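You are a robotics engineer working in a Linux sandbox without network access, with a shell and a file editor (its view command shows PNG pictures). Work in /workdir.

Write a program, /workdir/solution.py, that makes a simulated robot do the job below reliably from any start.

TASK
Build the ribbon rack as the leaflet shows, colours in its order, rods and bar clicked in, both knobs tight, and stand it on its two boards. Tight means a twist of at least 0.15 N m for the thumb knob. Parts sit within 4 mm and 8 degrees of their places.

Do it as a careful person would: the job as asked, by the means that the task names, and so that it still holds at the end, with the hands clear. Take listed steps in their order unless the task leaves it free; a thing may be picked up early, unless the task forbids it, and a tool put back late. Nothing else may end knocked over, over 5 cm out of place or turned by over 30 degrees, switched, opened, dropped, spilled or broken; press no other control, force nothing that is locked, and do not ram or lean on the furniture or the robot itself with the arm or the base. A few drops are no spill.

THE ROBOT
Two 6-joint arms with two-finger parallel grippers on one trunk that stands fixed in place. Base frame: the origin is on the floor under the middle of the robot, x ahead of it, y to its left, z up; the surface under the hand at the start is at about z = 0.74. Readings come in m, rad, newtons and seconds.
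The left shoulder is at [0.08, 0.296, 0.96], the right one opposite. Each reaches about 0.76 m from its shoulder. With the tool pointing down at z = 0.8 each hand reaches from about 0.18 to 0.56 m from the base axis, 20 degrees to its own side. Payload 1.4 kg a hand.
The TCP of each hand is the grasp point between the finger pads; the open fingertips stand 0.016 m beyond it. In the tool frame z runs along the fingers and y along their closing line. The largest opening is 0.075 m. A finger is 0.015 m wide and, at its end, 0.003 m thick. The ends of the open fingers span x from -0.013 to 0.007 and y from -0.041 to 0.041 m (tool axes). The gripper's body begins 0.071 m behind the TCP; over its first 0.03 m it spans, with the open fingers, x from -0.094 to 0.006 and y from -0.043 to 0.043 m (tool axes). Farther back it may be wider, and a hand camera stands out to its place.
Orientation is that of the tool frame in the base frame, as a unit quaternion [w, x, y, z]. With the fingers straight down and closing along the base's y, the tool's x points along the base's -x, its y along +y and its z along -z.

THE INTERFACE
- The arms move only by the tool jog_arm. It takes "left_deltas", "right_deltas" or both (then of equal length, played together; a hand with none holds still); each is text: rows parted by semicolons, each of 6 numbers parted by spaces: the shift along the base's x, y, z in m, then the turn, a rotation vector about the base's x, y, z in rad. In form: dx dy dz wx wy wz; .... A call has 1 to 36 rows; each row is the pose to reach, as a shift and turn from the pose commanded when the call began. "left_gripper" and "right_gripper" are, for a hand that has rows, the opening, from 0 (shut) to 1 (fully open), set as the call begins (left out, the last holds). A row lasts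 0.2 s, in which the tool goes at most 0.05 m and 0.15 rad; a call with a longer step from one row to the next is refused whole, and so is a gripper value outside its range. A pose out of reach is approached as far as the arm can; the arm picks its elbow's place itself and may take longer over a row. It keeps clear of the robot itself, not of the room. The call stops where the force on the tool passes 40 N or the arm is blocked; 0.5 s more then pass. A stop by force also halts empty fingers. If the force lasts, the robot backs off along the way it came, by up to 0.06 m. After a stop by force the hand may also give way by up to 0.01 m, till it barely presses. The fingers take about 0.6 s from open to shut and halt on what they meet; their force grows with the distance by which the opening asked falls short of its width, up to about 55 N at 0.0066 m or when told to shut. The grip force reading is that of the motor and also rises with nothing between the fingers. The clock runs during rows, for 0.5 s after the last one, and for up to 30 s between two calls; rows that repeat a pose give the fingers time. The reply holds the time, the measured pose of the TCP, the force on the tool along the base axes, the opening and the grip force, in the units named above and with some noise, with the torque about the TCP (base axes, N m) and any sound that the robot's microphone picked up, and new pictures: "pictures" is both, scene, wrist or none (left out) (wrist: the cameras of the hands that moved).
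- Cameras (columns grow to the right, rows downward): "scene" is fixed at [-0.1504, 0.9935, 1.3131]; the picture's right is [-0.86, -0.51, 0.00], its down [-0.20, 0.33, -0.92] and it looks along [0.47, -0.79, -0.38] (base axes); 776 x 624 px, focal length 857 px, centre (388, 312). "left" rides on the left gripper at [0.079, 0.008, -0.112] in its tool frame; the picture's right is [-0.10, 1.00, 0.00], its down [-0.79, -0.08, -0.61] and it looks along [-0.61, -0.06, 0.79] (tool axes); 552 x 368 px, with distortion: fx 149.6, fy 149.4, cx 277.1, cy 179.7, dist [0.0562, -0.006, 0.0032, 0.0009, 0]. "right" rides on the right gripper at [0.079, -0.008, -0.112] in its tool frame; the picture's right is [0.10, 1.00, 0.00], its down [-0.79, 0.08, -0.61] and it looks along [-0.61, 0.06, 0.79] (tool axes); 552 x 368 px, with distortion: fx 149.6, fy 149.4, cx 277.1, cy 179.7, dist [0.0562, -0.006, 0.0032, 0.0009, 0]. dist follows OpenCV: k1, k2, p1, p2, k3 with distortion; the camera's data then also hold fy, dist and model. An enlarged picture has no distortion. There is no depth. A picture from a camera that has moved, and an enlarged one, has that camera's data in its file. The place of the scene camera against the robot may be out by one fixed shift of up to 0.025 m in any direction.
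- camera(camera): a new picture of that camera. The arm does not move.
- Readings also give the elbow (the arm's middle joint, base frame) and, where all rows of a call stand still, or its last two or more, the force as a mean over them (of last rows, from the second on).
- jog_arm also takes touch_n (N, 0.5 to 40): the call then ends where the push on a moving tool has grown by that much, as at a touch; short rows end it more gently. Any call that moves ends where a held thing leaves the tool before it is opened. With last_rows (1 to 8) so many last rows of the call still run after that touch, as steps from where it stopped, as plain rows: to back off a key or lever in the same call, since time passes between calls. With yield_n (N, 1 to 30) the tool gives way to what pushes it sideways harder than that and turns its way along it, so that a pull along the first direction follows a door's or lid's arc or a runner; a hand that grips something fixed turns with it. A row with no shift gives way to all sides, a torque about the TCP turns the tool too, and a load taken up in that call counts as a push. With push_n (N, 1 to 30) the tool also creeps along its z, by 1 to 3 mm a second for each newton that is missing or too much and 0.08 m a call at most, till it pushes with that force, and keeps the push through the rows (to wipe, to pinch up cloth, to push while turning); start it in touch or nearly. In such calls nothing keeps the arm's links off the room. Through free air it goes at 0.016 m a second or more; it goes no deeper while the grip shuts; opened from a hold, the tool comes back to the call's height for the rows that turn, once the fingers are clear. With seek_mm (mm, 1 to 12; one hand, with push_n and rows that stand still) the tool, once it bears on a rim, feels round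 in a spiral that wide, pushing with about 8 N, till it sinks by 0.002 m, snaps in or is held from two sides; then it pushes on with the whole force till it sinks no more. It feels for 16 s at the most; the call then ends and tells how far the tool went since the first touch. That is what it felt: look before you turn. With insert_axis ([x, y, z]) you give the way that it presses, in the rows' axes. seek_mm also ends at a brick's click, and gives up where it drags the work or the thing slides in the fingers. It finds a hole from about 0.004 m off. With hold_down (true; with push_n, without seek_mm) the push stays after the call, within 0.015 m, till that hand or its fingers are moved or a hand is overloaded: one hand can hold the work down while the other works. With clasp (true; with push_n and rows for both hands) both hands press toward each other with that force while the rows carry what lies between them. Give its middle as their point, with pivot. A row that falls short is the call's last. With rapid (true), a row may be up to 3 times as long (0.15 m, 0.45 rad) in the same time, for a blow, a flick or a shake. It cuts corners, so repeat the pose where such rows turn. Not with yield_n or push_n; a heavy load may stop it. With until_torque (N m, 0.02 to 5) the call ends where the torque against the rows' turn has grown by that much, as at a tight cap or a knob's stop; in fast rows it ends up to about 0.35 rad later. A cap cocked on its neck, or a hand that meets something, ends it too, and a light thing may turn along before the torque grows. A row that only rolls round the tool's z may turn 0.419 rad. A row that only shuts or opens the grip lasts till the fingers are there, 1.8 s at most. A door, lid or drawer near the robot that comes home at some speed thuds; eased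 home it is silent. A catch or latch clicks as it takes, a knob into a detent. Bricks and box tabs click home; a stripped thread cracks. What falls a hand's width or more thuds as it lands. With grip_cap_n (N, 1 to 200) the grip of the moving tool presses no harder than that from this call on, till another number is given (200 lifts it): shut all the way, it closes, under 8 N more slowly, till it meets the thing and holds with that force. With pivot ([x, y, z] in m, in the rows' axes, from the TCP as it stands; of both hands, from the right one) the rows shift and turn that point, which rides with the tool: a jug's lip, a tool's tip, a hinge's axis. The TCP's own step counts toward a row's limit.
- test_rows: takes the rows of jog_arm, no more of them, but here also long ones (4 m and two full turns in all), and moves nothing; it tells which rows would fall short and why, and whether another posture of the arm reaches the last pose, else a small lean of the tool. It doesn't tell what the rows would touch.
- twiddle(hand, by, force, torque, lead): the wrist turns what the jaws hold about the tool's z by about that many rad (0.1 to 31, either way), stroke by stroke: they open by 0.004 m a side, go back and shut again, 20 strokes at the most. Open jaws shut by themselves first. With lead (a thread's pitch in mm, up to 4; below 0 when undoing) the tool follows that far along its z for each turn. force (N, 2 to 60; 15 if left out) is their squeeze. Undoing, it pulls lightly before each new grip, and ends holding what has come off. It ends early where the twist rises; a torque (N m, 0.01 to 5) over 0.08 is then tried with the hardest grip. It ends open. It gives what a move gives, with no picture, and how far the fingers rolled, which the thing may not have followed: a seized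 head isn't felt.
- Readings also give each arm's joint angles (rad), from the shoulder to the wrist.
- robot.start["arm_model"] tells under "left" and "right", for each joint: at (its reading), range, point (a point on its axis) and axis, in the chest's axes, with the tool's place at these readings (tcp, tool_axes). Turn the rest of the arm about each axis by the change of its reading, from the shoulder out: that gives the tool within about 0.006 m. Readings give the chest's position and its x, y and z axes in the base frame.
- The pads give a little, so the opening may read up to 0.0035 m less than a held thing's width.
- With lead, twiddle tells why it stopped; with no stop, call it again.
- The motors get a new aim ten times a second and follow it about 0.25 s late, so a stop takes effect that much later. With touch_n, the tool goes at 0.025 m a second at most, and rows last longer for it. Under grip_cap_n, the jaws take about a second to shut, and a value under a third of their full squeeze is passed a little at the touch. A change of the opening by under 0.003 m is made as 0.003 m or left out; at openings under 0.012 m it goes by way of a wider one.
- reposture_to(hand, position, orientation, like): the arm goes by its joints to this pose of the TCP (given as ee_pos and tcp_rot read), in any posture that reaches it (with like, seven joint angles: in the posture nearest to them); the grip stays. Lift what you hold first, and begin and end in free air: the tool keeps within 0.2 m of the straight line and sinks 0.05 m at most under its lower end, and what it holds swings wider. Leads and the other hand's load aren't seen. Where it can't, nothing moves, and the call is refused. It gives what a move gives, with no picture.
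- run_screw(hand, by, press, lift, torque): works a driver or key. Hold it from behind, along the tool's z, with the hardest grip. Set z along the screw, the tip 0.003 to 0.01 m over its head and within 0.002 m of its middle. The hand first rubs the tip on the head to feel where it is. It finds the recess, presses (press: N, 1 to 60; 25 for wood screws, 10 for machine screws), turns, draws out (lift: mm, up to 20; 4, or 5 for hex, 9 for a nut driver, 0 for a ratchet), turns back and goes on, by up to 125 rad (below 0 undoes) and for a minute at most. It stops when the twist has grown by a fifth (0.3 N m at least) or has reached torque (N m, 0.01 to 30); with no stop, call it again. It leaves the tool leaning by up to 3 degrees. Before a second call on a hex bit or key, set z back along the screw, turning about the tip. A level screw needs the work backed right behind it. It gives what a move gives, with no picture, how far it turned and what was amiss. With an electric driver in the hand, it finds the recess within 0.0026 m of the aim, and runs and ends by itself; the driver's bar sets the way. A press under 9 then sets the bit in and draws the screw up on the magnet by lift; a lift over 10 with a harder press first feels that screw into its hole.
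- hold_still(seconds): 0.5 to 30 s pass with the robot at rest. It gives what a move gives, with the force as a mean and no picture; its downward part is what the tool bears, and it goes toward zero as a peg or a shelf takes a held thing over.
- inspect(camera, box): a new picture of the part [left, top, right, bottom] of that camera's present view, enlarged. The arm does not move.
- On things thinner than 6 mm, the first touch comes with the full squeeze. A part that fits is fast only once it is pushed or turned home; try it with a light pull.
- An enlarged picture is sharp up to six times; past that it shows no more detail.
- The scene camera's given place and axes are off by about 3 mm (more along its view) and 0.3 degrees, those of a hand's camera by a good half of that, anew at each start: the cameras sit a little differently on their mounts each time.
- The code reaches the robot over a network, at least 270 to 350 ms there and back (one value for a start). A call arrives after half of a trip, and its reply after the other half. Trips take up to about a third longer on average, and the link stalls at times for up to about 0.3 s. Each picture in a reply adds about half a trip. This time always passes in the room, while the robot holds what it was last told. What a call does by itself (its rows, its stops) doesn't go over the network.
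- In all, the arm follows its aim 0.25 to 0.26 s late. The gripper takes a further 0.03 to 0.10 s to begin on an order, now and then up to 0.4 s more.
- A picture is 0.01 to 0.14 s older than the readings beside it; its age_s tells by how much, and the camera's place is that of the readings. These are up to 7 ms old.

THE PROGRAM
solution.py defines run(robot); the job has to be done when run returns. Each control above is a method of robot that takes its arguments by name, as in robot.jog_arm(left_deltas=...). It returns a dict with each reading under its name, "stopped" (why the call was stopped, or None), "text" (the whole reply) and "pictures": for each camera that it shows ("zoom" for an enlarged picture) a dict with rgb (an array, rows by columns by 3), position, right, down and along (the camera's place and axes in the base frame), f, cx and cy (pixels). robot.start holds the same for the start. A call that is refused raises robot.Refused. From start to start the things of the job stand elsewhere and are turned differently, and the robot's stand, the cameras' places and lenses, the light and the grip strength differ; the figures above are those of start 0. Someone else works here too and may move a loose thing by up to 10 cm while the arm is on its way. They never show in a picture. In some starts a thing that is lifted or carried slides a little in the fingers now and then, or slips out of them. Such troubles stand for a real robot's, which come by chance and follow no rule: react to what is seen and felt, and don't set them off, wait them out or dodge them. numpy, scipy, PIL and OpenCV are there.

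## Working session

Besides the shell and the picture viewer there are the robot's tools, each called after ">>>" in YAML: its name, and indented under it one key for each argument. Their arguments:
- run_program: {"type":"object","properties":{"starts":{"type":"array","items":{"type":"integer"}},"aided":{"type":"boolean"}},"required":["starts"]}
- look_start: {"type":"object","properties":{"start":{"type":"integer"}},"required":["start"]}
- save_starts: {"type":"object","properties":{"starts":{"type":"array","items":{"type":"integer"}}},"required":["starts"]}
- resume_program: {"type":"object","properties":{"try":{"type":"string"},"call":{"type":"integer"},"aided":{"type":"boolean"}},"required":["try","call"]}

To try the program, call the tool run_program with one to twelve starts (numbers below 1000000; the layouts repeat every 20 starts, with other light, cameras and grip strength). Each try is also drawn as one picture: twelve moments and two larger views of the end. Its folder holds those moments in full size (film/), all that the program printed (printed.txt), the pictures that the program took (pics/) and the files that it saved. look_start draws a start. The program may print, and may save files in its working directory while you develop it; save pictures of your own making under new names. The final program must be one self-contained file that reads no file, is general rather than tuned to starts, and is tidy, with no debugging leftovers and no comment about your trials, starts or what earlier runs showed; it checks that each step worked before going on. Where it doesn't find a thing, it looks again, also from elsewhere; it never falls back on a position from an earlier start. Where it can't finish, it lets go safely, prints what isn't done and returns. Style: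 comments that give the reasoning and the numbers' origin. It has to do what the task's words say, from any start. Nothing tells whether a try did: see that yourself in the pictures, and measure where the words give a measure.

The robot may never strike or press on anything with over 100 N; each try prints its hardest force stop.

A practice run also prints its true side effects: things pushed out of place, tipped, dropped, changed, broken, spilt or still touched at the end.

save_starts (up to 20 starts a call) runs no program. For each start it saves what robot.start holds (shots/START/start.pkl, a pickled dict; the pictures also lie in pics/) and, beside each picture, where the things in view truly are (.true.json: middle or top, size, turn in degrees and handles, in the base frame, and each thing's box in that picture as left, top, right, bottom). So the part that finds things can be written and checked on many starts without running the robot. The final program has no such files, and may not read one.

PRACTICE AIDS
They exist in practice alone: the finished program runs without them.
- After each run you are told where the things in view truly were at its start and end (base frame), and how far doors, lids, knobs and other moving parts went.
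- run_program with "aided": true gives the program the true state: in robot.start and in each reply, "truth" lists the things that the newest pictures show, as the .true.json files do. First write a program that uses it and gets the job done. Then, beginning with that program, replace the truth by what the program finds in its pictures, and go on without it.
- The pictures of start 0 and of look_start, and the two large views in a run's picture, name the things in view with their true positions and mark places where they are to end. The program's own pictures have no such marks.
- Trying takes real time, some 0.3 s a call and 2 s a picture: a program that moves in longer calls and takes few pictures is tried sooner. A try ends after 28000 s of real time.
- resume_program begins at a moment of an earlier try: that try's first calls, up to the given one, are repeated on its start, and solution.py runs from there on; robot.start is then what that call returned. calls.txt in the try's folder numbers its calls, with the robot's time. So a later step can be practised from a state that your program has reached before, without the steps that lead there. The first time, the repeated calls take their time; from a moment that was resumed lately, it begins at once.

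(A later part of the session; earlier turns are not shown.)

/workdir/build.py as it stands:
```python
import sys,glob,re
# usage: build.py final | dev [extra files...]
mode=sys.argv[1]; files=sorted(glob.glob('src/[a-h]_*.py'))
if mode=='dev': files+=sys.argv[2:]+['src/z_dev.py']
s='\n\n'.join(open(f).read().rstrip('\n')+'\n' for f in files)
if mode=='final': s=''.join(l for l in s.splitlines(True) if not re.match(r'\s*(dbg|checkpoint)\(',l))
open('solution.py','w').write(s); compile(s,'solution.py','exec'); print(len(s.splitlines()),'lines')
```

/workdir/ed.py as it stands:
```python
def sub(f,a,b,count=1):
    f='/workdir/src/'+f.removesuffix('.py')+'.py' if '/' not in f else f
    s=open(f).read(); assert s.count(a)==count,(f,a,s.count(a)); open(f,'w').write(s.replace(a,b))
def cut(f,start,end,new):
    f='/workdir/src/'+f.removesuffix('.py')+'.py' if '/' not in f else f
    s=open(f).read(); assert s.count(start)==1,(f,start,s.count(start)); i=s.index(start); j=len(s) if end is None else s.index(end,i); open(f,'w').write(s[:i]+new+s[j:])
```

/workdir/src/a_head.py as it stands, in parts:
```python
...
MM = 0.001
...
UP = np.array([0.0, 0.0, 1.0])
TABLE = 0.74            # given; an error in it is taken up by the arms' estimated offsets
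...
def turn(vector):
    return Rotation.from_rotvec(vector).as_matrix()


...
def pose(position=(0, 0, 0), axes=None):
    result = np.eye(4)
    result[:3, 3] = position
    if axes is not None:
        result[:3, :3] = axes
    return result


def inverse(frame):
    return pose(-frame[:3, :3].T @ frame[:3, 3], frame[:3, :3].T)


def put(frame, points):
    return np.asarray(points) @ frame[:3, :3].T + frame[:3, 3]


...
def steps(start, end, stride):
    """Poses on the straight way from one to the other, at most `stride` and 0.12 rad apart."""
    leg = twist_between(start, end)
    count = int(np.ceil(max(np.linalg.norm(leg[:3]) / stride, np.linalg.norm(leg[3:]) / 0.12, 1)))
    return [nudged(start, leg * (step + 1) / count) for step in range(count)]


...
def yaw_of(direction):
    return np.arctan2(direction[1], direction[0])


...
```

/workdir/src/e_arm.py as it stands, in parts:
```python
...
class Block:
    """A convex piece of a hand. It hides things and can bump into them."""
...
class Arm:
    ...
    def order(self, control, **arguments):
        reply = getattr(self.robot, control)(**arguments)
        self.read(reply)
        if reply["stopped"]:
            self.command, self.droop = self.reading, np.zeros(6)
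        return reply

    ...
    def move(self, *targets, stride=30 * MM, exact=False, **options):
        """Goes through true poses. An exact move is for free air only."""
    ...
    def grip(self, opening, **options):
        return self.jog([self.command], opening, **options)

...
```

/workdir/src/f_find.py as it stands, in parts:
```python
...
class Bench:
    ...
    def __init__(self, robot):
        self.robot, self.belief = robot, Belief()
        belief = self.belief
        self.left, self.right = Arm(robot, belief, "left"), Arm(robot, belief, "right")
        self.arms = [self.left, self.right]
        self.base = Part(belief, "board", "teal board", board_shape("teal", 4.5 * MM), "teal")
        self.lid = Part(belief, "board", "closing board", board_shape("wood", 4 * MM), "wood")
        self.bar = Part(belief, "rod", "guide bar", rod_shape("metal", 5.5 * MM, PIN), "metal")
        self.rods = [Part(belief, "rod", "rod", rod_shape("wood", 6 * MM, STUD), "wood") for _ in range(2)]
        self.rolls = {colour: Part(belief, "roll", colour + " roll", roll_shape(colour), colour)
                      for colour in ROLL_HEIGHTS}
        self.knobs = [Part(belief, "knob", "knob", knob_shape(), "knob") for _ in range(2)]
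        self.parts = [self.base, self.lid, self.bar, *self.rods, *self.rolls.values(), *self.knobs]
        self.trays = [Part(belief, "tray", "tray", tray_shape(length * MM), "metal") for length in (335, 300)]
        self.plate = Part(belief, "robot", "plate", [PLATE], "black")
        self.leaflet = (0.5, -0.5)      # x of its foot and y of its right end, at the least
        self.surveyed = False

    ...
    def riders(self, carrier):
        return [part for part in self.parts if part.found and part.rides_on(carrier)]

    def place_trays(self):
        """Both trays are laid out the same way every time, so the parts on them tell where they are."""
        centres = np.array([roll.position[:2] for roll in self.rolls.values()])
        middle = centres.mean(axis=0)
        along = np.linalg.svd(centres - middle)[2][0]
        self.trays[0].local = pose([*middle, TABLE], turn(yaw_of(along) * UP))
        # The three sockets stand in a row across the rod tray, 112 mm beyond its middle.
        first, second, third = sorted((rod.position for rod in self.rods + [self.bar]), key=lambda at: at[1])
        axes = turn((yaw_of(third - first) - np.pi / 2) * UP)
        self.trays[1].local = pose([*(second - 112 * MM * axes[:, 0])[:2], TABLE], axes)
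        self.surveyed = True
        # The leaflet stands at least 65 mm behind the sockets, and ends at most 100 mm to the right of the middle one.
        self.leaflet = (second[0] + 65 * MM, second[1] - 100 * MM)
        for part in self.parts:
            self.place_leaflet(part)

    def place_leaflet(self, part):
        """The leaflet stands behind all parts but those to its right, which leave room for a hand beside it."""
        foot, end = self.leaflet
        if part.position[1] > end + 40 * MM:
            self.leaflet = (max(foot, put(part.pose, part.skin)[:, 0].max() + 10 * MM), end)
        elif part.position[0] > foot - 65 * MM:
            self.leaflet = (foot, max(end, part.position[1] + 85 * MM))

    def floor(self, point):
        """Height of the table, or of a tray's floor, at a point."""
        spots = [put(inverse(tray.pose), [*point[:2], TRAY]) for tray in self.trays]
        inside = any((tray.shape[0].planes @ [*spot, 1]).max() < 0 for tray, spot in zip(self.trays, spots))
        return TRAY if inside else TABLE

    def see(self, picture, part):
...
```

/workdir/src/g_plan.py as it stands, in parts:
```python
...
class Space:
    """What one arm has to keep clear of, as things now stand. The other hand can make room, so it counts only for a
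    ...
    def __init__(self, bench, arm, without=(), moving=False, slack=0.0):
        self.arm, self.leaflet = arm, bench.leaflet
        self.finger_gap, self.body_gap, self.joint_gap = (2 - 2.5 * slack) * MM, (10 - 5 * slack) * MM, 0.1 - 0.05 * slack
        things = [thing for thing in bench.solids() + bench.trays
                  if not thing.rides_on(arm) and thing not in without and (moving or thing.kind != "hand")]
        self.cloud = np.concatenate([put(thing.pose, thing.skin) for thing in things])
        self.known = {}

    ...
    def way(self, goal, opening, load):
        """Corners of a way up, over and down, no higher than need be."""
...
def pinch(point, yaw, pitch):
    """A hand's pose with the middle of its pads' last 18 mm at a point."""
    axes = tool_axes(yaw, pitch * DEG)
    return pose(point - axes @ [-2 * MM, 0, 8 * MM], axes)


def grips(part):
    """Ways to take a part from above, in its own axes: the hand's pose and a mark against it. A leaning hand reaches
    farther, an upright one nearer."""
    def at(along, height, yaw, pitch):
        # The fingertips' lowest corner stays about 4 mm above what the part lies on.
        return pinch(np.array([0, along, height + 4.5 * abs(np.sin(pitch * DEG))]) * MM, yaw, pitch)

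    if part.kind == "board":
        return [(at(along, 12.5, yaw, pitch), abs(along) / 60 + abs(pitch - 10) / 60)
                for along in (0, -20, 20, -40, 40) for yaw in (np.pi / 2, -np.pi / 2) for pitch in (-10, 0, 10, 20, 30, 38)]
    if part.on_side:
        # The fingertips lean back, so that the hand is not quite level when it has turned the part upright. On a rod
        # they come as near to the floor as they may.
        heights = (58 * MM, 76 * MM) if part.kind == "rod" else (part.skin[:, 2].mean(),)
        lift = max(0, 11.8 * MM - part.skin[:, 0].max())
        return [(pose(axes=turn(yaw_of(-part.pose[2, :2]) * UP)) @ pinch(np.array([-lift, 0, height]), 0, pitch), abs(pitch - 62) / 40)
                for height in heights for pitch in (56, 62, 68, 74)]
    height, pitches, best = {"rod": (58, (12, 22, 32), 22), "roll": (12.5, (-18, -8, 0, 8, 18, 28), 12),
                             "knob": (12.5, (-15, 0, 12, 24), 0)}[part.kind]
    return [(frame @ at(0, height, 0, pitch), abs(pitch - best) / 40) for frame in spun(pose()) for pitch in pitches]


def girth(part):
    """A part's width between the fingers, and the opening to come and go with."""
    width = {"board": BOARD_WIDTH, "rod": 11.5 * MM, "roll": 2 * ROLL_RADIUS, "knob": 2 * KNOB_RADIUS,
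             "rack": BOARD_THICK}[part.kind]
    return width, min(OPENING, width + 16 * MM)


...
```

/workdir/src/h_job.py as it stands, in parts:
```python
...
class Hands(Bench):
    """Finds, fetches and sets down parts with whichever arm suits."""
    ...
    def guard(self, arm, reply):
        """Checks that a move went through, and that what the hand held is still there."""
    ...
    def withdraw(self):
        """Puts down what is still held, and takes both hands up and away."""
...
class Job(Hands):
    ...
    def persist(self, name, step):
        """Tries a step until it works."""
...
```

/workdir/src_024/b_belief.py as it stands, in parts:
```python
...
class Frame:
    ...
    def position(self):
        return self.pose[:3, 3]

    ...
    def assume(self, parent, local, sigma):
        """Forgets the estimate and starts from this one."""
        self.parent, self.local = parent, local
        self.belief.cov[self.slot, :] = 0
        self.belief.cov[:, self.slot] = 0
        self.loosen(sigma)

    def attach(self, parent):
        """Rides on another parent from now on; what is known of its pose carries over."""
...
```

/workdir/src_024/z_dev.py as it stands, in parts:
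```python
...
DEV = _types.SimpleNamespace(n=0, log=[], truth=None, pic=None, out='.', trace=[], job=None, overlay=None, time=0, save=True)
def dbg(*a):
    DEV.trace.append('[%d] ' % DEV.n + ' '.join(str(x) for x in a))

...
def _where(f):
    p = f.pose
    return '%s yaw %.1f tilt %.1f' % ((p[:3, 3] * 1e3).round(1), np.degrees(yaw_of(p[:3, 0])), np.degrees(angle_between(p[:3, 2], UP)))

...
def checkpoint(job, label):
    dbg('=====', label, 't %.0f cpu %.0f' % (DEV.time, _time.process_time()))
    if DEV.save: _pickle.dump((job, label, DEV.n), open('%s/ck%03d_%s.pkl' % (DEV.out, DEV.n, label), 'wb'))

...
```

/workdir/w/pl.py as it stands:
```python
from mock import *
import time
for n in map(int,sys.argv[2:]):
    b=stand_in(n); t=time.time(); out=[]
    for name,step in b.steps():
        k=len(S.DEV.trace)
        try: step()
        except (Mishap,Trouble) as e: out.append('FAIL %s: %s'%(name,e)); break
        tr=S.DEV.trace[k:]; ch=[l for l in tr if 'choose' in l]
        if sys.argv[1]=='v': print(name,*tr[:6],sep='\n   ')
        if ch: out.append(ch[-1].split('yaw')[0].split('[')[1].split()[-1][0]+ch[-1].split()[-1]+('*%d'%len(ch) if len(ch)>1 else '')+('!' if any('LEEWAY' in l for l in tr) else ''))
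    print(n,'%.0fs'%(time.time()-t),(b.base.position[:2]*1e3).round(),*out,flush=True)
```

```bash
cd /workdir && cat > w/x_survey.py <<'EOF'
def run(robot):
    job = Job(robot); DEV.job = job
    truth = robot.start['truth']
    NAMES = {'teal board': 'rack end board', 'closing board': 'closing board', 'guide bar': 'guide bar', 'rod': 'reel rod', 'knob': 'thumb knob'}
    for name, step in list(job.steps())[:2]:
        checkpoint(job, name.replace(' ', '_'))
        job.persist(name, step)
        if name.startswith('finding'):
            out = []
            for part in job.parts:
                c = [np.array(t['centre']) for t in truth if t['name'] == NAMES.get(part.name, 'ribbon roll')]
                d = min((np.linalg.norm((p - part.position)[:2]) for p in c), default=-1e-3)
                out.append('%s %.0f%s' % (part.name.split()[0], d * 1e3, 'F' * part.fallen))
            print(' '.join(out), 'calls', DEV.n, 'finds', sum('] find ' in l for l in DEV.trace))
    checkpoint(job, 'end')
    job.withdraw()
EOF
python build.py dev w/x_survey.py
```

```text
1951 lines
```

>>> run_program:
  starts: [1,8,10,11,12,13]
  aided: true

```text
start 1: the program ran to its end; ended at 138 s after 75 calls; force stops 0; side effects: none; picture: runs/025_start1/film.png
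truly, at the start (base frame, m): rack end board middle [0.475, -0.083, 0.747], turned 115.0 degrees; closing board middle [0.375, -0.253, 0.751], turned -92.0 degrees; ribbon roll middle [0.366, 0.083, 0.753], turned -90.0 degrees; ribbon roll middle [0.53, 0.167, 0.755], turned -90.0 degrees; ribbon roll middle [0.284, 0.167, 0.756], turned -90.0 degrees; ribbon roll middle [0.448, 0.083, 0.757], turned -90.0 degrees; ribbon roll middle [0.366, 0.167, 0.757], turned -90.0 degrees; ribbon roll middle [0.284, 0.083, 0.756], turned -90.0 degrees; ribbon roll middle [0.448, 0.167, 0.755], turned -90.0 degrees; ribbon roll middle [0.53, 0.083, 0.753], turned -90.0 degrees; reel rod middle [0.52, -0.295, 0.81], turned -92.0 degrees; thumb knob middle [0.501, -0.438, 0.747], turned -62.0 degrees; reel rod middle [0.518, -0.35, 0.81], turned -92.0 degrees; thumb knob middle [0.464, -0.338, 0.751], turned 87.0 degrees; guide bar middle [0.522, -0.24, 0.804], turned -92.0 degrees; rod tray middle [0.408, -0.291, 0.749], turned -92.0 degrees
truly, at the end (base frame, m): rack end board middle [0.316, -0.011, 0.747], turned -90.0 degrees; closing board middle [0.375, -0.253, 0.751], turned -92.0 degrees; ribbon roll middle [0.366, 0.083, 0.753], turned -90.0 degrees; ribbon roll middle [0.53, 0.167, 0.755], turned -90.0 degrees; ribbon roll middle [0.284, 0.167, 0.756], turned -90.0 degrees; ribbon roll middle [0.448, 0.083, 0.757], turned -90.0 degrees; ribbon roll middle [0.366, 0.167, 0.757], turned -90.0 degrees; ribbon roll middle [0.284, 0.083, 0.756], turned -90.0 degrees; ribbon roll middle [0.448, 0.167, 0.755], turned -90.0 degrees; ribbon roll middle [0.53, 0.083, 0.753], turned -90.0 degrees; reel rod middle [0.52, -0.295, 0.81], turned -92.0 degrees; thumb knob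 middle [0.501, -0.438, 0.747], turned -62.0 degrees; reel rod middle [0.518, -0.35, 0.81], turned -92.0 degrees; thumb knob middle [0.464, -0.338, 0.751], turned 87.0 degrees; guide bar middle [0.522, -0.24, 0.804], turned -92.0 degrees; rod tray middle [0.408, -0.291, 0.749], turned -92.0 degrees
teal 6 closing 3 guide 4 rod 5 rod 5 red 7 orange 9 yellow 7 green 7 purple 8 blue 6 pink 8 black 6 knob 4 knob 5 calls 38 finds 3
calls 75 pics 43 cpu 7

start 8: the program ran to its end; ended at 71 s after 42 calls; force stops 0; side effects: none; picture: runs/025_start8/film.png
truly, at the start (base frame, m): rack end board middle [0.405, 0.016, 0.747], turned -105.0 degrees; closing board middle [0.38, -0.126, 0.751], turned -99.0 degrees; ribbon roll middle [0.351, 0.193, 0.753], turned -94.0 degrees; ribbon roll middle [0.521, 0.264, 0.755], turned -94.0 degrees; ribbon roll middle [0.276, 0.283, 0.756], turned -94.0 degrees; ribbon roll middle [0.433, 0.186, 0.757], turned -94.0 degrees; ribbon roll middle [0.358, 0.276, 0.757], turned -94.0 degrees; ribbon roll middle [0.269, 0.199, 0.756], turned -94.0 degrees; ribbon roll middle [0.439, 0.27, 0.755], turned -94.0 degrees; ribbon roll middle [0.515, 0.18, 0.753], turned -94.0 degrees; reel rod middle [0.518, -0.186, 0.81], turned -99.0 degrees; thumb knob middle [0.406, -0.242, 0.751], turned 146.0 degrees; reel rod middle [0.509, -0.241, 0.81], turned -99.0 degrees; thumb knob middle [0.281, -0.351, 0.747], turned -138.0 degrees; guide bar middle [0.527, -0.132, 0.804], turned -99.0 degrees; reel tray middle [0.395, 0.231, 0.745], turned -94.0 degrees
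truly, at the end (base frame, m): rack end board middle [0.325, -0.008, 0.747], turned -91.0 degrees; closing board middle [0.38, -0.126, 0.751], turned -99.0 degrees; ribbon roll middle [0.351, 0.193, 0.753], turned -94.0 degrees; ribbon roll middle [0.521, 0.264, 0.755], turned -94.0 degrees; ribbon roll middle [0.276, 0.283, 0.756], turned -94.0 degrees; ribbon roll middle [0.433, 0.186, 0.757], turned -94.0 degrees; ribbon roll middle [0.358, 0.276, 0.757], turned -94.0 degrees; ribbon roll middle [0.269, 0.199, 0.756], turned -94.0 degrees; ribbon roll middle [0.439, 0.27, 0.755], turned -94.0 degrees; ribbon roll middle [0.515, 0.18, 0.753], turned -94.0 degrees; reel rod middle [0.518, -0.186, 0.81], turned -99.0 degrees; thumb knob middle [0.406, -0.242, 0.751], turned 146.0 degrees; reel rod middle [0.509, -0.241, 0.81], turned -99.0 degrees; thumb knob middle [0.281, -0.351, 0.747], turned -138.0 degrees; guide bar middle [0.527, -0.132, 0.804], turned -99.0 degrees; reel tray middle [0.395, 0.231, 0.745], turned -94.0 degrees
teal 1 closing 1 guide 1 rod 1 rod 1 red 2 orange 2 yellow 3 green 2 purple 3 blue 2 pink 2 black 2 knob 2 knob 1 calls 23 finds 0
calls 42 pics 27 cpu 4

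start 10: the program ran to its end; ended at 69 s after 41 calls; force stops 0; side effects: none; picture: runs/025_start10/film.png
truly, at the start (base frame, m): rack end board middle [0.296, -0.036, 0.747], turned -49.0 degrees; closing board middle [0.308, -0.187, 0.751], turned -90.0 degrees; ribbon roll middle [0.314, 0.119, 0.753], turned -87.0 degrees; ribbon roll middle [0.474, 0.21, 0.755], turned -87.0 degrees; ribbon roll middle [0.228, 0.199, 0.756], turned -87.0 degrees; ribbon roll middle [0.396, 0.123, 0.757], turned -87.0 degrees; ribbon roll middle [0.31, 0.203, 0.757], turned -87.0 degrees; ribbon roll middle [0.232, 0.115, 0.756], turned -87.0 degrees; ribbon roll middle [0.392, 0.207, 0.755], turned -87.0 degrees; ribbon roll middle [0.478, 0.126, 0.753], turned -87.0 degrees; reel rod middle [0.454, -0.225, 0.81], turned -90.0 degrees; thumb knob middle [0.238, -0.28, 0.751], turned -61.0 degrees; reel rod middle [0.454, -0.28, 0.81], turned -90.0 degrees; thumb knob middle [0.36, -0.405, 0.747], turned -65.0 degrees; guide bar middle [0.454, -0.17, 0.804], turned -90.0 degrees; reel tray middle [0.353, 0.163, 0.745], turned -87.0 degrees
truly, at the end (base frame, m): rack end board middle [0.322, -0.006, 0.747], turned -90.0 degrees; closing board middle [0.308, -0.187, 0.751], turned -90.0 degrees; ribbon roll middle [0.314, 0.119, 0.753], turned -87.0 degrees; ribbon roll middle [0.474, 0.21, 0.755], turned -87.0 degrees; ribbon roll middle [0.228, 0.199, 0.756], turned -87.0 degrees; ribbon roll middle [0.396, 0.123, 0.757], turned -87.0 degrees; ribbon roll middle [0.31, 0.203, 0.757], turned -87.0 degrees; ribbon roll middle [0.232, 0.115, 0.756], turned -87.0 degrees; ribbon roll middle [0.392, 0.207, 0.755], turned -87.0 degrees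; ribbon roll middle [0.478, 0.126, 0.753], turned -87.0 degrees; reel rod middle [0.454, -0.225, 0.81], turned -90.0 degrees; thumb knob middle [0.238, -0.28, 0.751], turned -61.0 degrees; reel rod middle [0.454, -0.28, 0.81], turned -90.0 degrees; thumb knob middle [0.36, -0.405, 0.747], turned -65.0 degrees; guide bar middle [0.454, -0.17, 0.804], turned -90.0 degrees; thumb nut middle [0.457, 0.513, 0.75], turned -90.0 degrees
teal 2 closing 2 guide 2 rod 2 rod 3 red 2 orange 1 yellow 1 green 2 purple 2 blue 2 pink 2 black 1 knob 3 knob 2 calls 22 finds 0
calls 41 pics 26 cpu 4

start 11: the program ran to its end; ended at 80 s after 48 calls; force stops 0; side effects: none; picture: runs/025_start11/film.png
truly, at the start (base frame, m): rack end board middle [0.294, -0.083, 0.747], turned -38.0 degrees; closing board middle [0.311, -0.268, 0.751], turned -90.0 degrees; ribbon roll middle [0.312, 0.082, 0.753], turned -87.0 degrees; ribbon roll middle [0.472, 0.173, 0.755], turned -87.0 degrees; ribbon roll middle [0.226, 0.162, 0.756], turned -87.0 degrees; ribbon roll middle [0.394, 0.086, 0.757], turned -87.0 degrees; ribbon roll middle [0.308, 0.166, 0.757], turned -87.0 degrees; ribbon roll middle [0.23, 0.078, 0.756], turned -87.0 degrees; ribbon roll middle [0.39, 0.169, 0.755], turned -87.0 degrees; ribbon roll middle [0.476, 0.089, 0.753], turned -87.0 degrees; reel rod middle [0.457, -0.305, 0.81], turned -90.0 degrees; thumb knob middle [0.319, -0.436, 0.747], turned 54.0 degrees; reel rod middle [0.457, -0.36, 0.81], turned -90.0 degrees; thumb knob middle [0.234, -0.45, 0.747], turned 58.0 degrees; guide bar middle [0.457, -0.25, 0.804], turned -90.0 degrees; reel tray middle [0.351, 0.126, 0.745], turned -87.0 degrees
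truly, at the end (base frame, m): rack end board middle [0.308, -0.028, 0.747], turned -92.0 degrees; closing board middle [0.311, -0.268, 0.751], turned -90.0 degrees; ribbon roll middle [0.312, 0.082, 0.753], turned -87.0 degrees; ribbon roll middle [0.472, 0.173, 0.755], turned -87.0 degrees; ribbon roll middle [0.226, 0.162, 0.756], turned -87.0 degrees; ribbon roll middle [0.394, 0.086, 0.757], turned -87.0 degrees; ribbon roll middle [0.308, 0.166, 0.757], turned -87.0 degrees; ribbon roll middle [0.23, 0.078, 0.756], turned -87.0 degrees; ribbon roll middle [0.39, 0.169, 0.755], turned -87.0 degrees; ribbon roll middle [0.476, 0.089, 0.753], turned -87.0 degrees; reel rod middle [0.457, -0.305, 0.81], turned -90.0 degrees; thumb knob middle [0.319, -0.436, 0.747], turned 54.0 degrees; reel rod middle [0.457, -0.36, 0.81], turned -90.0 degrees; thumb knob middle [0.234, -0.45, 0.747], turned 58.0 degrees; guide bar middle [0.457, -0.25, 0.804], turned -90.0 degrees; thumb nut middle [0.457, 0.463, 0.75], turned -90.0 degrees
teal 11 closing 19 guide 19 rod 24 rod 19 red 5 orange 9 yellow 2 green 7 purple 2 blue 4 pink 6 black 10 knob 24 knob 26 calls 30 finds 2
calls 48 pics 32 cpu 5

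start 12: the program ran to its end; ended at 86 s after 49 calls; force stops 0; side effects: none; picture: runs/025_start12/film.png
truly, at the start (base frame, m): rack end board middle [0.38, -0.046, 0.747], turned 108.0 degrees; closing board middle [0.351, -0.218, 0.751], turned -94.0 degrees; ribbon roll middle [0.344, 0.117, 0.753], turned -92.0 degrees; ribbon roll middle [0.511, 0.194, 0.755], turned -92.0 degrees; ribbon roll middle [0.265, 0.204, 0.756], turned -92.0 degrees; ribbon roll middle [0.426, 0.113, 0.757], turned -92.0 degrees; ribbon roll middle [0.347, 0.201, 0.757], turned -92.0 degrees; ribbon roll middle [0.262, 0.12, 0.756], turned -92.0 degrees; ribbon roll middle [0.429, 0.197, 0.755], turned -92.0 degrees; ribbon roll middle [0.508, 0.11, 0.753], turned -92.0 degrees; reel rod middle [0.495, -0.265, 0.81], turned -94.0 degrees; thumb knob middle [0.543, -0.44, 0.747], turned 160.0 degrees; reel rod middle [0.491, -0.32, 0.81], turned -94.0 degrees; thumb knob middle [0.412, -0.464, 0.747], turned -131.0 degrees; guide bar middle [0.498, -0.21, 0.804], turned -94.0 degrees; reel tray middle [0.387, 0.157, 0.745], turned -92.0 degrees
truly, at the end (base frame, m): rack end board middle [0.315, -0.013, 0.747], turned -90.0 degrees; closing board middle [0.351, -0.218, 0.751], turned -94.0 degrees; ribbon roll middle [0.344, 0.117, 0.753], turned -92.0 degrees; ribbon roll middle [0.511, 0.194, 0.755], turned -92.0 degrees; ribbon roll middle [0.265, 0.204, 0.756], turned -92.0 degrees; ribbon roll middle [0.426, 0.113, 0.757], turned -92.0 degrees; ribbon roll middle [0.347, 0.201, 0.757], turned -92.0 degrees; ribbon roll middle [0.262, 0.12, 0.756], turned -92.0 degrees; ribbon roll middle [0.429, 0.197, 0.755], turned -92.0 degrees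; ribbon roll middle [0.508, 0.11, 0.753], turned -92.0 degrees; reel rod middle [0.495, -0.265, 0.81], turned -94.0 degrees; thumb knob middle [0.543, -0.44, 0.747], turned 160.0 degrees; reel rod middle [0.491, -0.32, 0.81], turned -94.0 degrees; thumb knob middle [0.412, -0.464, 0.747], turned -131.0 degrees; guide bar middle [0.498, -0.21, 0.804], turned -94.0 degrees; rod tray middle [0.383, -0.258, 0.749], turned -94.0 degrees
teal 7 closing 9 guide 8 rod 10 rod 9 red 5 orange 6 yellow 4 green 6 purple 4 blue 4 pink 5 black 6 knob 11 knob 10 calls 29 finds 2
calls 49 pics 31 cpu 4

start 13: the program ran to its end; ended at 104 s after 61 calls; force stops 0; side effects: none; picture: runs/025_start13/film.png
truly, at the start (base frame, m): rack end board middle [0.484, -0.035, 0.747], turned 158.0 degrees; closing board middle [0.333, -0.197, 0.751], turned -89.0 degrees; ribbon roll middle [0.348, 0.137, 0.753], turned -92.0 degrees; ribbon roll middle [0.515, 0.214, 0.755], turned -92.0 degrees; ribbon roll middle [0.269, 0.225, 0.756], turned -92.0 degrees; ribbon roll middle [0.429, 0.134, 0.757], turned -92.0 degrees; ribbon roll middle [0.351, 0.221, 0.757], turned -92.0 degrees; ribbon roll middle [0.266, 0.141, 0.756], turned -92.0 degrees; ribbon roll middle [0.433, 0.218, 0.755], turned -92.0 degrees; ribbon roll middle [0.511, 0.13, 0.753], turned -92.0 degrees; reel rod middle [0.48, -0.232, 0.81], turned -89.0 degrees; thumb knob middle [0.533, -0.364, 0.747], turned -107.0 degrees; reel rod middle [0.481, -0.287, 0.81], turned -89.0 degrees; thumb knob middle [0.436, -0.414, 0.747], turned 35.0 degrees; guide bar middle [0.479, -0.177, 0.804], turned -89.0 degrees; rod tray middle [0.368, -0.234, 0.749], turned -89.0 degrees
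truly, at the end (base frame, m): rack end board middle [0.324, -0.009, 0.747], turned -90.0 degrees; closing board middle [0.333, -0.197, 0.751], turned -89.0 degrees; ribbon roll middle [0.348, 0.137, 0.753], turned -92.0 degrees; ribbon roll middle [0.515, 0.214, 0.755], turned -92.0 degrees; ribbon roll middle [0.429, 0.134, 0.757], turned -92.0 degrees; ribbon roll middle [0.351, 0.221, 0.757], turned -92.0 degrees; ribbon roll middle [0.266, 0.141, 0.756], turned -92.0 degrees; ribbon roll middle [0.433, 0.218, 0.755], turned -92.0 degrees; ribbon roll middle [0.511, 0.13, 0.753], turned -92.0 degrees; reel rod middle [0.48, -0.232, 0.81], turned -89.0 degrees; thumb knob middle [0.533, -0.364, 0.747], turned -107.0 degrees; reel rod middle [0.481, -0.287, 0.81], turned -89.0 degrees; thumb knob middle [0.436, -0.414, 0.747], turned 35.0 degrees; guide bar middle [0.479, -0.177, 0.804], turned -89.0 degrees; thumb nut middle [0.507, 0.513, 0.75], turned -90.0 degrees; rod tray middle [0.368, -0.234, 0.749], turned -89.0 degrees
teal 6 closing 4 guide 12 rod 12 rod 13 red 5 orange 4 yellow 5 green 5 purple 4 blue 6 pink 4 black 5 knob 15 knob 4 calls 42 finds 1
calls 61 pics 41 cpu 5
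```

```bash
cd /workdir && grep -l "left the tool" runs/*/trace.txt; grep -B4 -A1 "left the tool" runs/*/trace.txt | cut -c1-230 | head -70; cat w/slides.py; grep -c MISHAP runs/02[34]*/trace.txt; grep MISHAP runs/02[34]*/trace.txt | cut -c1-150 | head -50
```

```text
runs/016_start14/trace.txt
runs/018_start6/trace.txt
runs/016_start14/trace.txt-[358]   ~ jog_ r 1r [0. 0. 0.] 0.0° {'right_gripper': 0.0} -> [ 303.  -209.6  763.7] F [0. 0. 1.] w 57.3 t823  
runs/016_start14/trace.txt-[359]   ~ jog_ r 7r [ 0.2  0.2 24.9] 0.1°  -> [ 301.1 -210.2  784.8] F [-0.  0. -2.] w 57.3 t825  
runs/016_start14/trace.txt-[360]     match closing board q 0.92 n 317 s 0.4 mm [ 0.   0.5 -0.1] deg [-0.1  0.   0. ] f 302
runs/016_start14/trace.txt-[360]       took closing board [ 304.6 -207.   764.9] yaw -87.7 tilt 0.6
runs/016_start14/trace.txt:[361]   ~ jog_ r 27r [ 16.1 195.5 118.2] 2.6°  -> [ 292.4 -132.3  844.2] F [-0. -0. -0.] w 0.0 t828 stopped in row 7 (right hand): the held thing left the tool; the commanded pose is now the measured one
runs/016_start14/trace.txt-[361] MISHAP the closing board is not in the fingers
--
runs/018_start6/trace.txt-[379]   ~ jog_ r 14r [ -0.2   0.9 -29.6] 0.2° {'touch_n': 6} -> [ 285.8 -166.9  765.1] F [ 0.  1. -0.] w 74.9 t884  
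runs/018_start6/trace.txt-[380]     match closing board q 0.98 n 282 s 0.7 mm [-0.1  0.2 -0.2] deg [-0.2  0.   0. ] f 282
runs/018_start6/trace.txt-[380]       took closing board [ 279.  -174.3  744.1] yaw -90.0 tilt 0.1
runs/018_start6/trace.txt-[381]   ~ jog_ r 1r [0. 0. 0.] 0.0° {'right_gripper': 0.0} -> [ 285.8 -166.8  765.1] F [-1. -0.  0.] w 57.1 t886  
runs/018_start6/trace.txt:[382]   ~ jog_ r 7r [ 0.4 -0.1 25.2] 0.1°  -> [ 287.  -167.4  789.6] F [ 1. -0.  0.] w 0.0 t888 stopped in row 6 (right hand): the held thing left the tool; the commanded pose is now the measured one stop
runs/018_start6/trace.txt-[382] MISHAP the closing board is not in the fingers
import pickle,glob,numpy as np,os
np.set_printoptions(precision=1,suppress=True,linewidth=200)
for f in sorted(glob.glob('cases/*.pkl')):
    C=pickle.load(open(f,'rb')); out=[]
    for c in C:
        if c['held'] and c['q']>.6 and c['name']!='fingertips':
            d=np.linalg.norm(c['twist'][:3])*1e3; a=np.degrees(np.linalg.norm(c['twist'][3:]))
            if d>1.8 or a>2.5: out.append('%d %s %.1fmm %.1f° s%.1f'%(c['n'],c['name'],d,a,c['surprise']))
    print(os.path.basename(f),*out,sep='\n   ')
runs/023_start18/trace.txt:1
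runs/023_start2/trace.txt:0
runs/023_start5/trace.txt:6
runs/023_start9/trace.txt:3
runs/024_start1/trace.txt:0
runs/024_start18/trace.txt:1
runs/024_start3/trace.txt:1
runs/024_start5/trace.txt:1
runs/024_start7/trace.txt:1
runs/024_start8/trace.txt:0
runs/023_start18/trace.txt:[271] MISHAP the yellow roll is not where it was
runs/023_start5/trace.txt:[343] MISHAP the green roll lies oddly in the fingers
runs/023_start5/trace.txt:[346] MISHAP the green roll lies oddly in the fingers
runs/023_start5/trace.txt:[349] MISHAP the green roll lies oddly in the fingers
runs/023_start5/trace.txt:[352] MISHAP the green roll lies oddly in the fingers
runs/023_start5/trace.txt:[355] MISHAP the green roll lies oddly in the fingers
runs/023_start5/trace.txt:[358] MISHAP the green roll lies oddly in the fingers
runs/023_start9/trace.txt:[300] MISHAP the black roll lies oddly in the fingers
runs/023_start9/trace.txt:[303] MISHAP the black roll lies oddly in the fingers
runs/023_start9/trace.txt:[330] MISHAP the green roll is not where it was
runs/024_start18/trace.txt:[54] MISHAP the guide bar lies oddly in the fingers
runs/024_start3/trace.txt:[339] MISHAP the green roll is not where it was
runs/024_start5/trace.txt:[175] MISHAP the red roll is not where it was
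runs/024_start7/trace.txt:[279] MISHAP the yellow roll is not where it was
```

```bash
cd /workdir && cat > w/e2.py <<'EOF'
import sys; sys.path.insert(0,'/workdir')
from ed import *
cut('f_find','    def place_trays(self):','    def floor(self, point):','''    def place_trays(self):
        """Both trays are laid out the same way every time, so the parts on them tell where they are."""
        centres = np.array([roll.position[:2] for roll in self.rolls.values()])
        middle = centres.mean(axis=0)
        along = np.linalg.svd(centres - middle)[2][0]
        # The three sockets stand in a row across the rod tray, 112 mm beyond its middle.
        first, second, third = sorted(self.rods + [self.bar], key=lambda rod: rod.position[1])
        axes = turn((yaw_of(third.position - first.position) - np.pi / 2) * UP)
        frames = (pose([*middle, TABLE], turn(yaw_of(along) * UP)),
                  pose([*(second.position - 112 * MM * axes[:, 0])[:2], TABLE], axes))
        # Each shares the errors of a part on it, so that it follows as those are found out.
        for tray, part, frame in zip(self.trays, (self.rolls["green"], second), frames):
            tray.assume(part, inverse(part.pose) @ frame, np.zeros(6))
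            tray.attach(None)
        self.surveyed = True
        # The leaflet stands at least 65 mm behind the sockets, and ends at most 100 mm to the right of the middle one.
        self.leaflet = (second.position - self.trays[1].position)[:2] + [65 * MM, -100 * MM]
        for part in self.parts:
            self.place_leaflet(part)

    def place_leaflet(self, part):
        """The leaflet stands behind all parts but those to its right, which leave room for a hand beside it."""
        (foot, end), skin = self.leaflet, put(part.pose, part.skin) - self.trays[1].position
        x, y = skin.mean(axis=0)[:2]
        if y > end + 40 * MM:
            self.leaflet[0] = max(foot, skin[:, 0].max() + 10 * MM)
        elif x > foot - 65 * MM:
            self.leaflet[1] = max(end, y + 85 * MM)

''')
sub('f_find','''        self.leaflet = (0.5, -0.5)      # x of its foot and y of its right end, at the least
''','''        self.leaflet = np.array([0.5, -0.5])    # least x of its foot and y of its right end, from the rod tray
''')
sub('g_plan','self.arm, self.leaflet = arm, bench.leaflet','self.arm, self.leaflet = arm, bench.leaflet + bench.trays[1].position[:2]')
cut('g_plan','    if part.on_side:\n','    height, pitches, best','''    if part.on_side:
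        # Only a hand that leans far can turn the part upright without ending level. The others serve to lay it down
        # in a better way first. On a rod the fingertips come as near to the floor as they may.
        heights = (58 * MM, 76 * MM, 40 * MM) if part.kind == "rod" else (part.skin[:, 2].mean(),)
        level, lift = pose(axes=turn(yaw_of(-part.pose[2, :2]) * UP)), max(0, 11.8 * MM - part.skin[:, 0].max())
        return [(level @ pose(axes=turn([0, -np.pi / 2, 0])) @ ..., 0)]
''') if False else None
EOF
python w/e2.py; cat w/mock.py; grep -n leaflet w/*.py | head
```

```text
# offline kinematic stand-in: true poses from the saved layouts, perfect looks
import sys,pickle,numpy as np
sys.path.insert(0,'/workdir'); sys.path.insert(0,'/workdir/w')
import replay, lay
S=replay.load(); globals().update({k:v for k,v in vars(S).items() if not k.startswith('__')})
class R:
    class Refused(Exception): pass
    def __init__(s,n): s.start=pickle.load(open(f'/workdir/shots/{n}/start.pkl','rb'))
def fill(b,n):
    L=lay.layout(n)
    def P(t,z): return pose([*t['centre'][:2],z],turn(t['yaw']*DEG*UP))
    b.base.local=P(L['rack end board'][0],TABLE); b.lid.local=P(L['closing board'][0],TRAY); b.bar.local=P(L['guide bar'][0],.758)
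    for r,t in zip(b.rods,sorted(L['reel rod'],key=lambda t:-t['centre'][1])): r.local=P(t,.758)
    for r,t in zip(b.knobs,L['thumb knob']): r.local=P(t,t['foot_top_z'][0])
    Rr=sorted(L['ribbon roll'],key=lambda t:t['centre'][0])
    for i,pair in enumerate((('blue','yellow'),('red','purple'),('green','pink'),('black','orange'))):
        for c,t in zip(pair,sorted(Rr[2*i:2*i+2],key=lambda t:t['centre'][1])):
            b.rolls[c].local=P(t,TRAY)
            if abs(t['size'][2]-ROLL_HEIGHTS[c])>1e-4: print('layout',n,'colour order differs',c)
    for p in b.parts: p.found=True
    return L
def stand_in(n,verbose=False):
    S.DEV.save=False; S.DEV.trace.clear()
    b=Job(R(n)); fill(b,n)
    def jog(arm,commands,opening=None,**o):
        arm.command=arm.reading=commands[-1]; arm.angles=arm.solve(arm.reading)[0]
        worst=min(arm.leeway(c) for c in commands)
        if worst<0 and not o.get('free'): S.dbg('LEEWAY %.2f'%worst)
        if opening is not None: arm.width=opening if opening>0 else girth(b.last)[0]-MM
        for f,s in zip(arm.fingers,(1,-1)): f.local=pose([0,s*arm.width/2,0])
        arm.correct(0); return {'stopped':None,'text':'snap'}
    Arm.jog=jog; Arm.press=lambda arm,*a,**k:{'stopped':None,'text':'snap'}
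    def look(arm,*p,**k): b.last=p[0]; return [True]*len(p)
    b.look=look
    for arm in b.arms: arm.move(pose([0.30, 0.22 * arm.sign, 0.99], tool_axes(0, 12 * DEG)))
    b.survey=b.place_trays; Job.screw=lambda j,arm,knob,*a,**k:(setattr(knob,'local',pose((SPAN+BOARD_THICK)*UP)),0.3)[1]
    return b
w/e2.py:18:        # The leaflet stands at least 65 mm behind the sockets, and ends at most 100 mm to the right of the middle one.
w/e2.py:19:        self.leaflet = (second.position - self.trays[1].position)[:2] + [65 * MM, -100 * MM]
w/e2.py:21:            self.place_leaflet(part)
w/e2.py:23:    def place_leaflet(self, part):
w/e2.py:24:        """The leaflet stands behind all parts but those to its right, which leave room for a hand beside it."""
w/e2.py:25:        (foot, end), skin = self.leaflet, put(part.pose, part.skin) - self.trays[1].position
w/e2.py:28:            self.leaflet[0] = max(foot, skin[:, 0].max() + 10 * MM)
w/e2.py:30:            self.leaflet[1] = max(end, y + 85 * MM)
w/e2.py:33:sub('f_find','''        self.leaflet = (0.5, -0.5)      # x of its foot and y of its right end, at the least
w/e2.py:34:''','''        self.leaflet = np.array([0.5, -0.5])    # least x of its foot and y of its right end, from the rod tray
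```

```bash
cd /workdir && cat > w/e2.py <<'EOF'
import sys; sys.path.insert(0,'/workdir')
from ed import *
cut('g_plan','    if part.on_side:\n','    height, pitches, best','''    if part.on_side:
        # The fingertips have to lean back, or the hand would end level when it has turned the part upright. The other
        # grips serve to lay it down in a better way first. On a rod the fingertips go as near to the floor as they may.
        level = pose(axes=turn(yaw_of(-part.pose[2, :2]) * UP) @ turn([0, -np.pi / 2, 0]))
        spots = (58 * MM, 76 * MM, 40 * MM) if part.kind == "rod" else (part.skin[:, 2].mean(),)
        lift = max(0, 11.8 * MM - part.skin[:, 0].max())
        return [(level @ pinch(np.array([along, 0, lift]), yaw, pitch), abs(pitch + 28) / 100)
                for along in spots for yaw in (0, np.pi) for pitch in (-34, -28, -22, -16, 0, 15, 28)]
''')
EOF
python w/e2.py
cat > w/x_drop.py <<'EOF'
# experiment: lets go of chosen parts on the way, to practise picking them up again
DROPS = {'guide bar': 1, 'rod': 2}
STEPS = 5
_travel = Hands.travel
def travel(self, arm, goal, opening=None, exact=False):
    held = [p for p in self.parts if p.parent is arm]
    if held and DROPS.get(held[0].name, 0) > 0 and not getattr(held[0], 'dropped', False):
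        DROPS[held[0].name] -= 1; held[0].dropped = True
        load = Block(np.concatenate([put(inverse(arm.pose) @ part.pose, part.skin[::3]) for part in self.riders(arm)]))
        corners = [arm.pose, *Space(self, arm, moving=True).way(goal, arm.width, load)]
        path = [h for a, b in zip(corners, corners[1:]) for h in steps(a, b, 10 * MM)]
        k = int(DEV.rng.uniform(0.1, 0.8) * len(path))
        arm.move(*path[:k + 1][::-4][::-1])
        dbg('DROP', held[0].name, _where(held[0])); print('drop', held[0].name, (held[0].position * 1e3).round())
        arm.grip(girth(held[0])[0] + 6 * MM); arm.order('hold_still', seconds=1); arm.grip(0)
        self.guard(arm, {'stopped': 'dropped'})
    _travel(self, arm, goal, opening, exact)
Hands.travel = travel
def run(robot):
    job = Job(robot); DEV.job = job
    DEV.rng = np.random.default_rng(int(abs(robot.start['right_ee_pos'][0]) * 1e5))
    for name, step in list(job.steps())[:STEPS]:
        checkpoint(job, name.replace(' ', '_'))
        try: job.persist(name, step)
        except Trouble as t:
            print('TROUBLE', t); dbg('TROUBLE', t); job.withdraw()
    checkpoint(job, 'end')
    job.withdraw()
EOF
python build.py dev w/x_drop.py; cd w; python pl.py q 9 3
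```

```text
1969 linesTraceback (most recent call last):
  File "/workdir/w/pl.py", line 7, in <module>
    try: step()
         ~~~~^^
  File "/workdir/solution.py", line 1630, in plant
    arm, aim = self.bring(rod, Goal(self.base, spun(seat), TENON + 15 * MM))
               ~~~~~~~~~~^^^^^^^^^^^^^^^^^^^^^^^^^^^^^^^^^^^^^^^^^^^^^^^^^^^
  File "/workdir/solution.py", line 1542, in bring
    self.travel(arm, aim(goal.rise), exact=True)
    ~~~~~~~~~~~^^^^^^^^^^^^^^^^^^^^^^^^^^^^^^^^^
  File "/workdir/solution.py", line 1851, in travel
    k = int(DEV.rng.uniform(0.1, 0.8) * len(path))
            ^^^^^^^
AttributeError: 'types.SimpleNamespace' object has no attribute 'rng'
```

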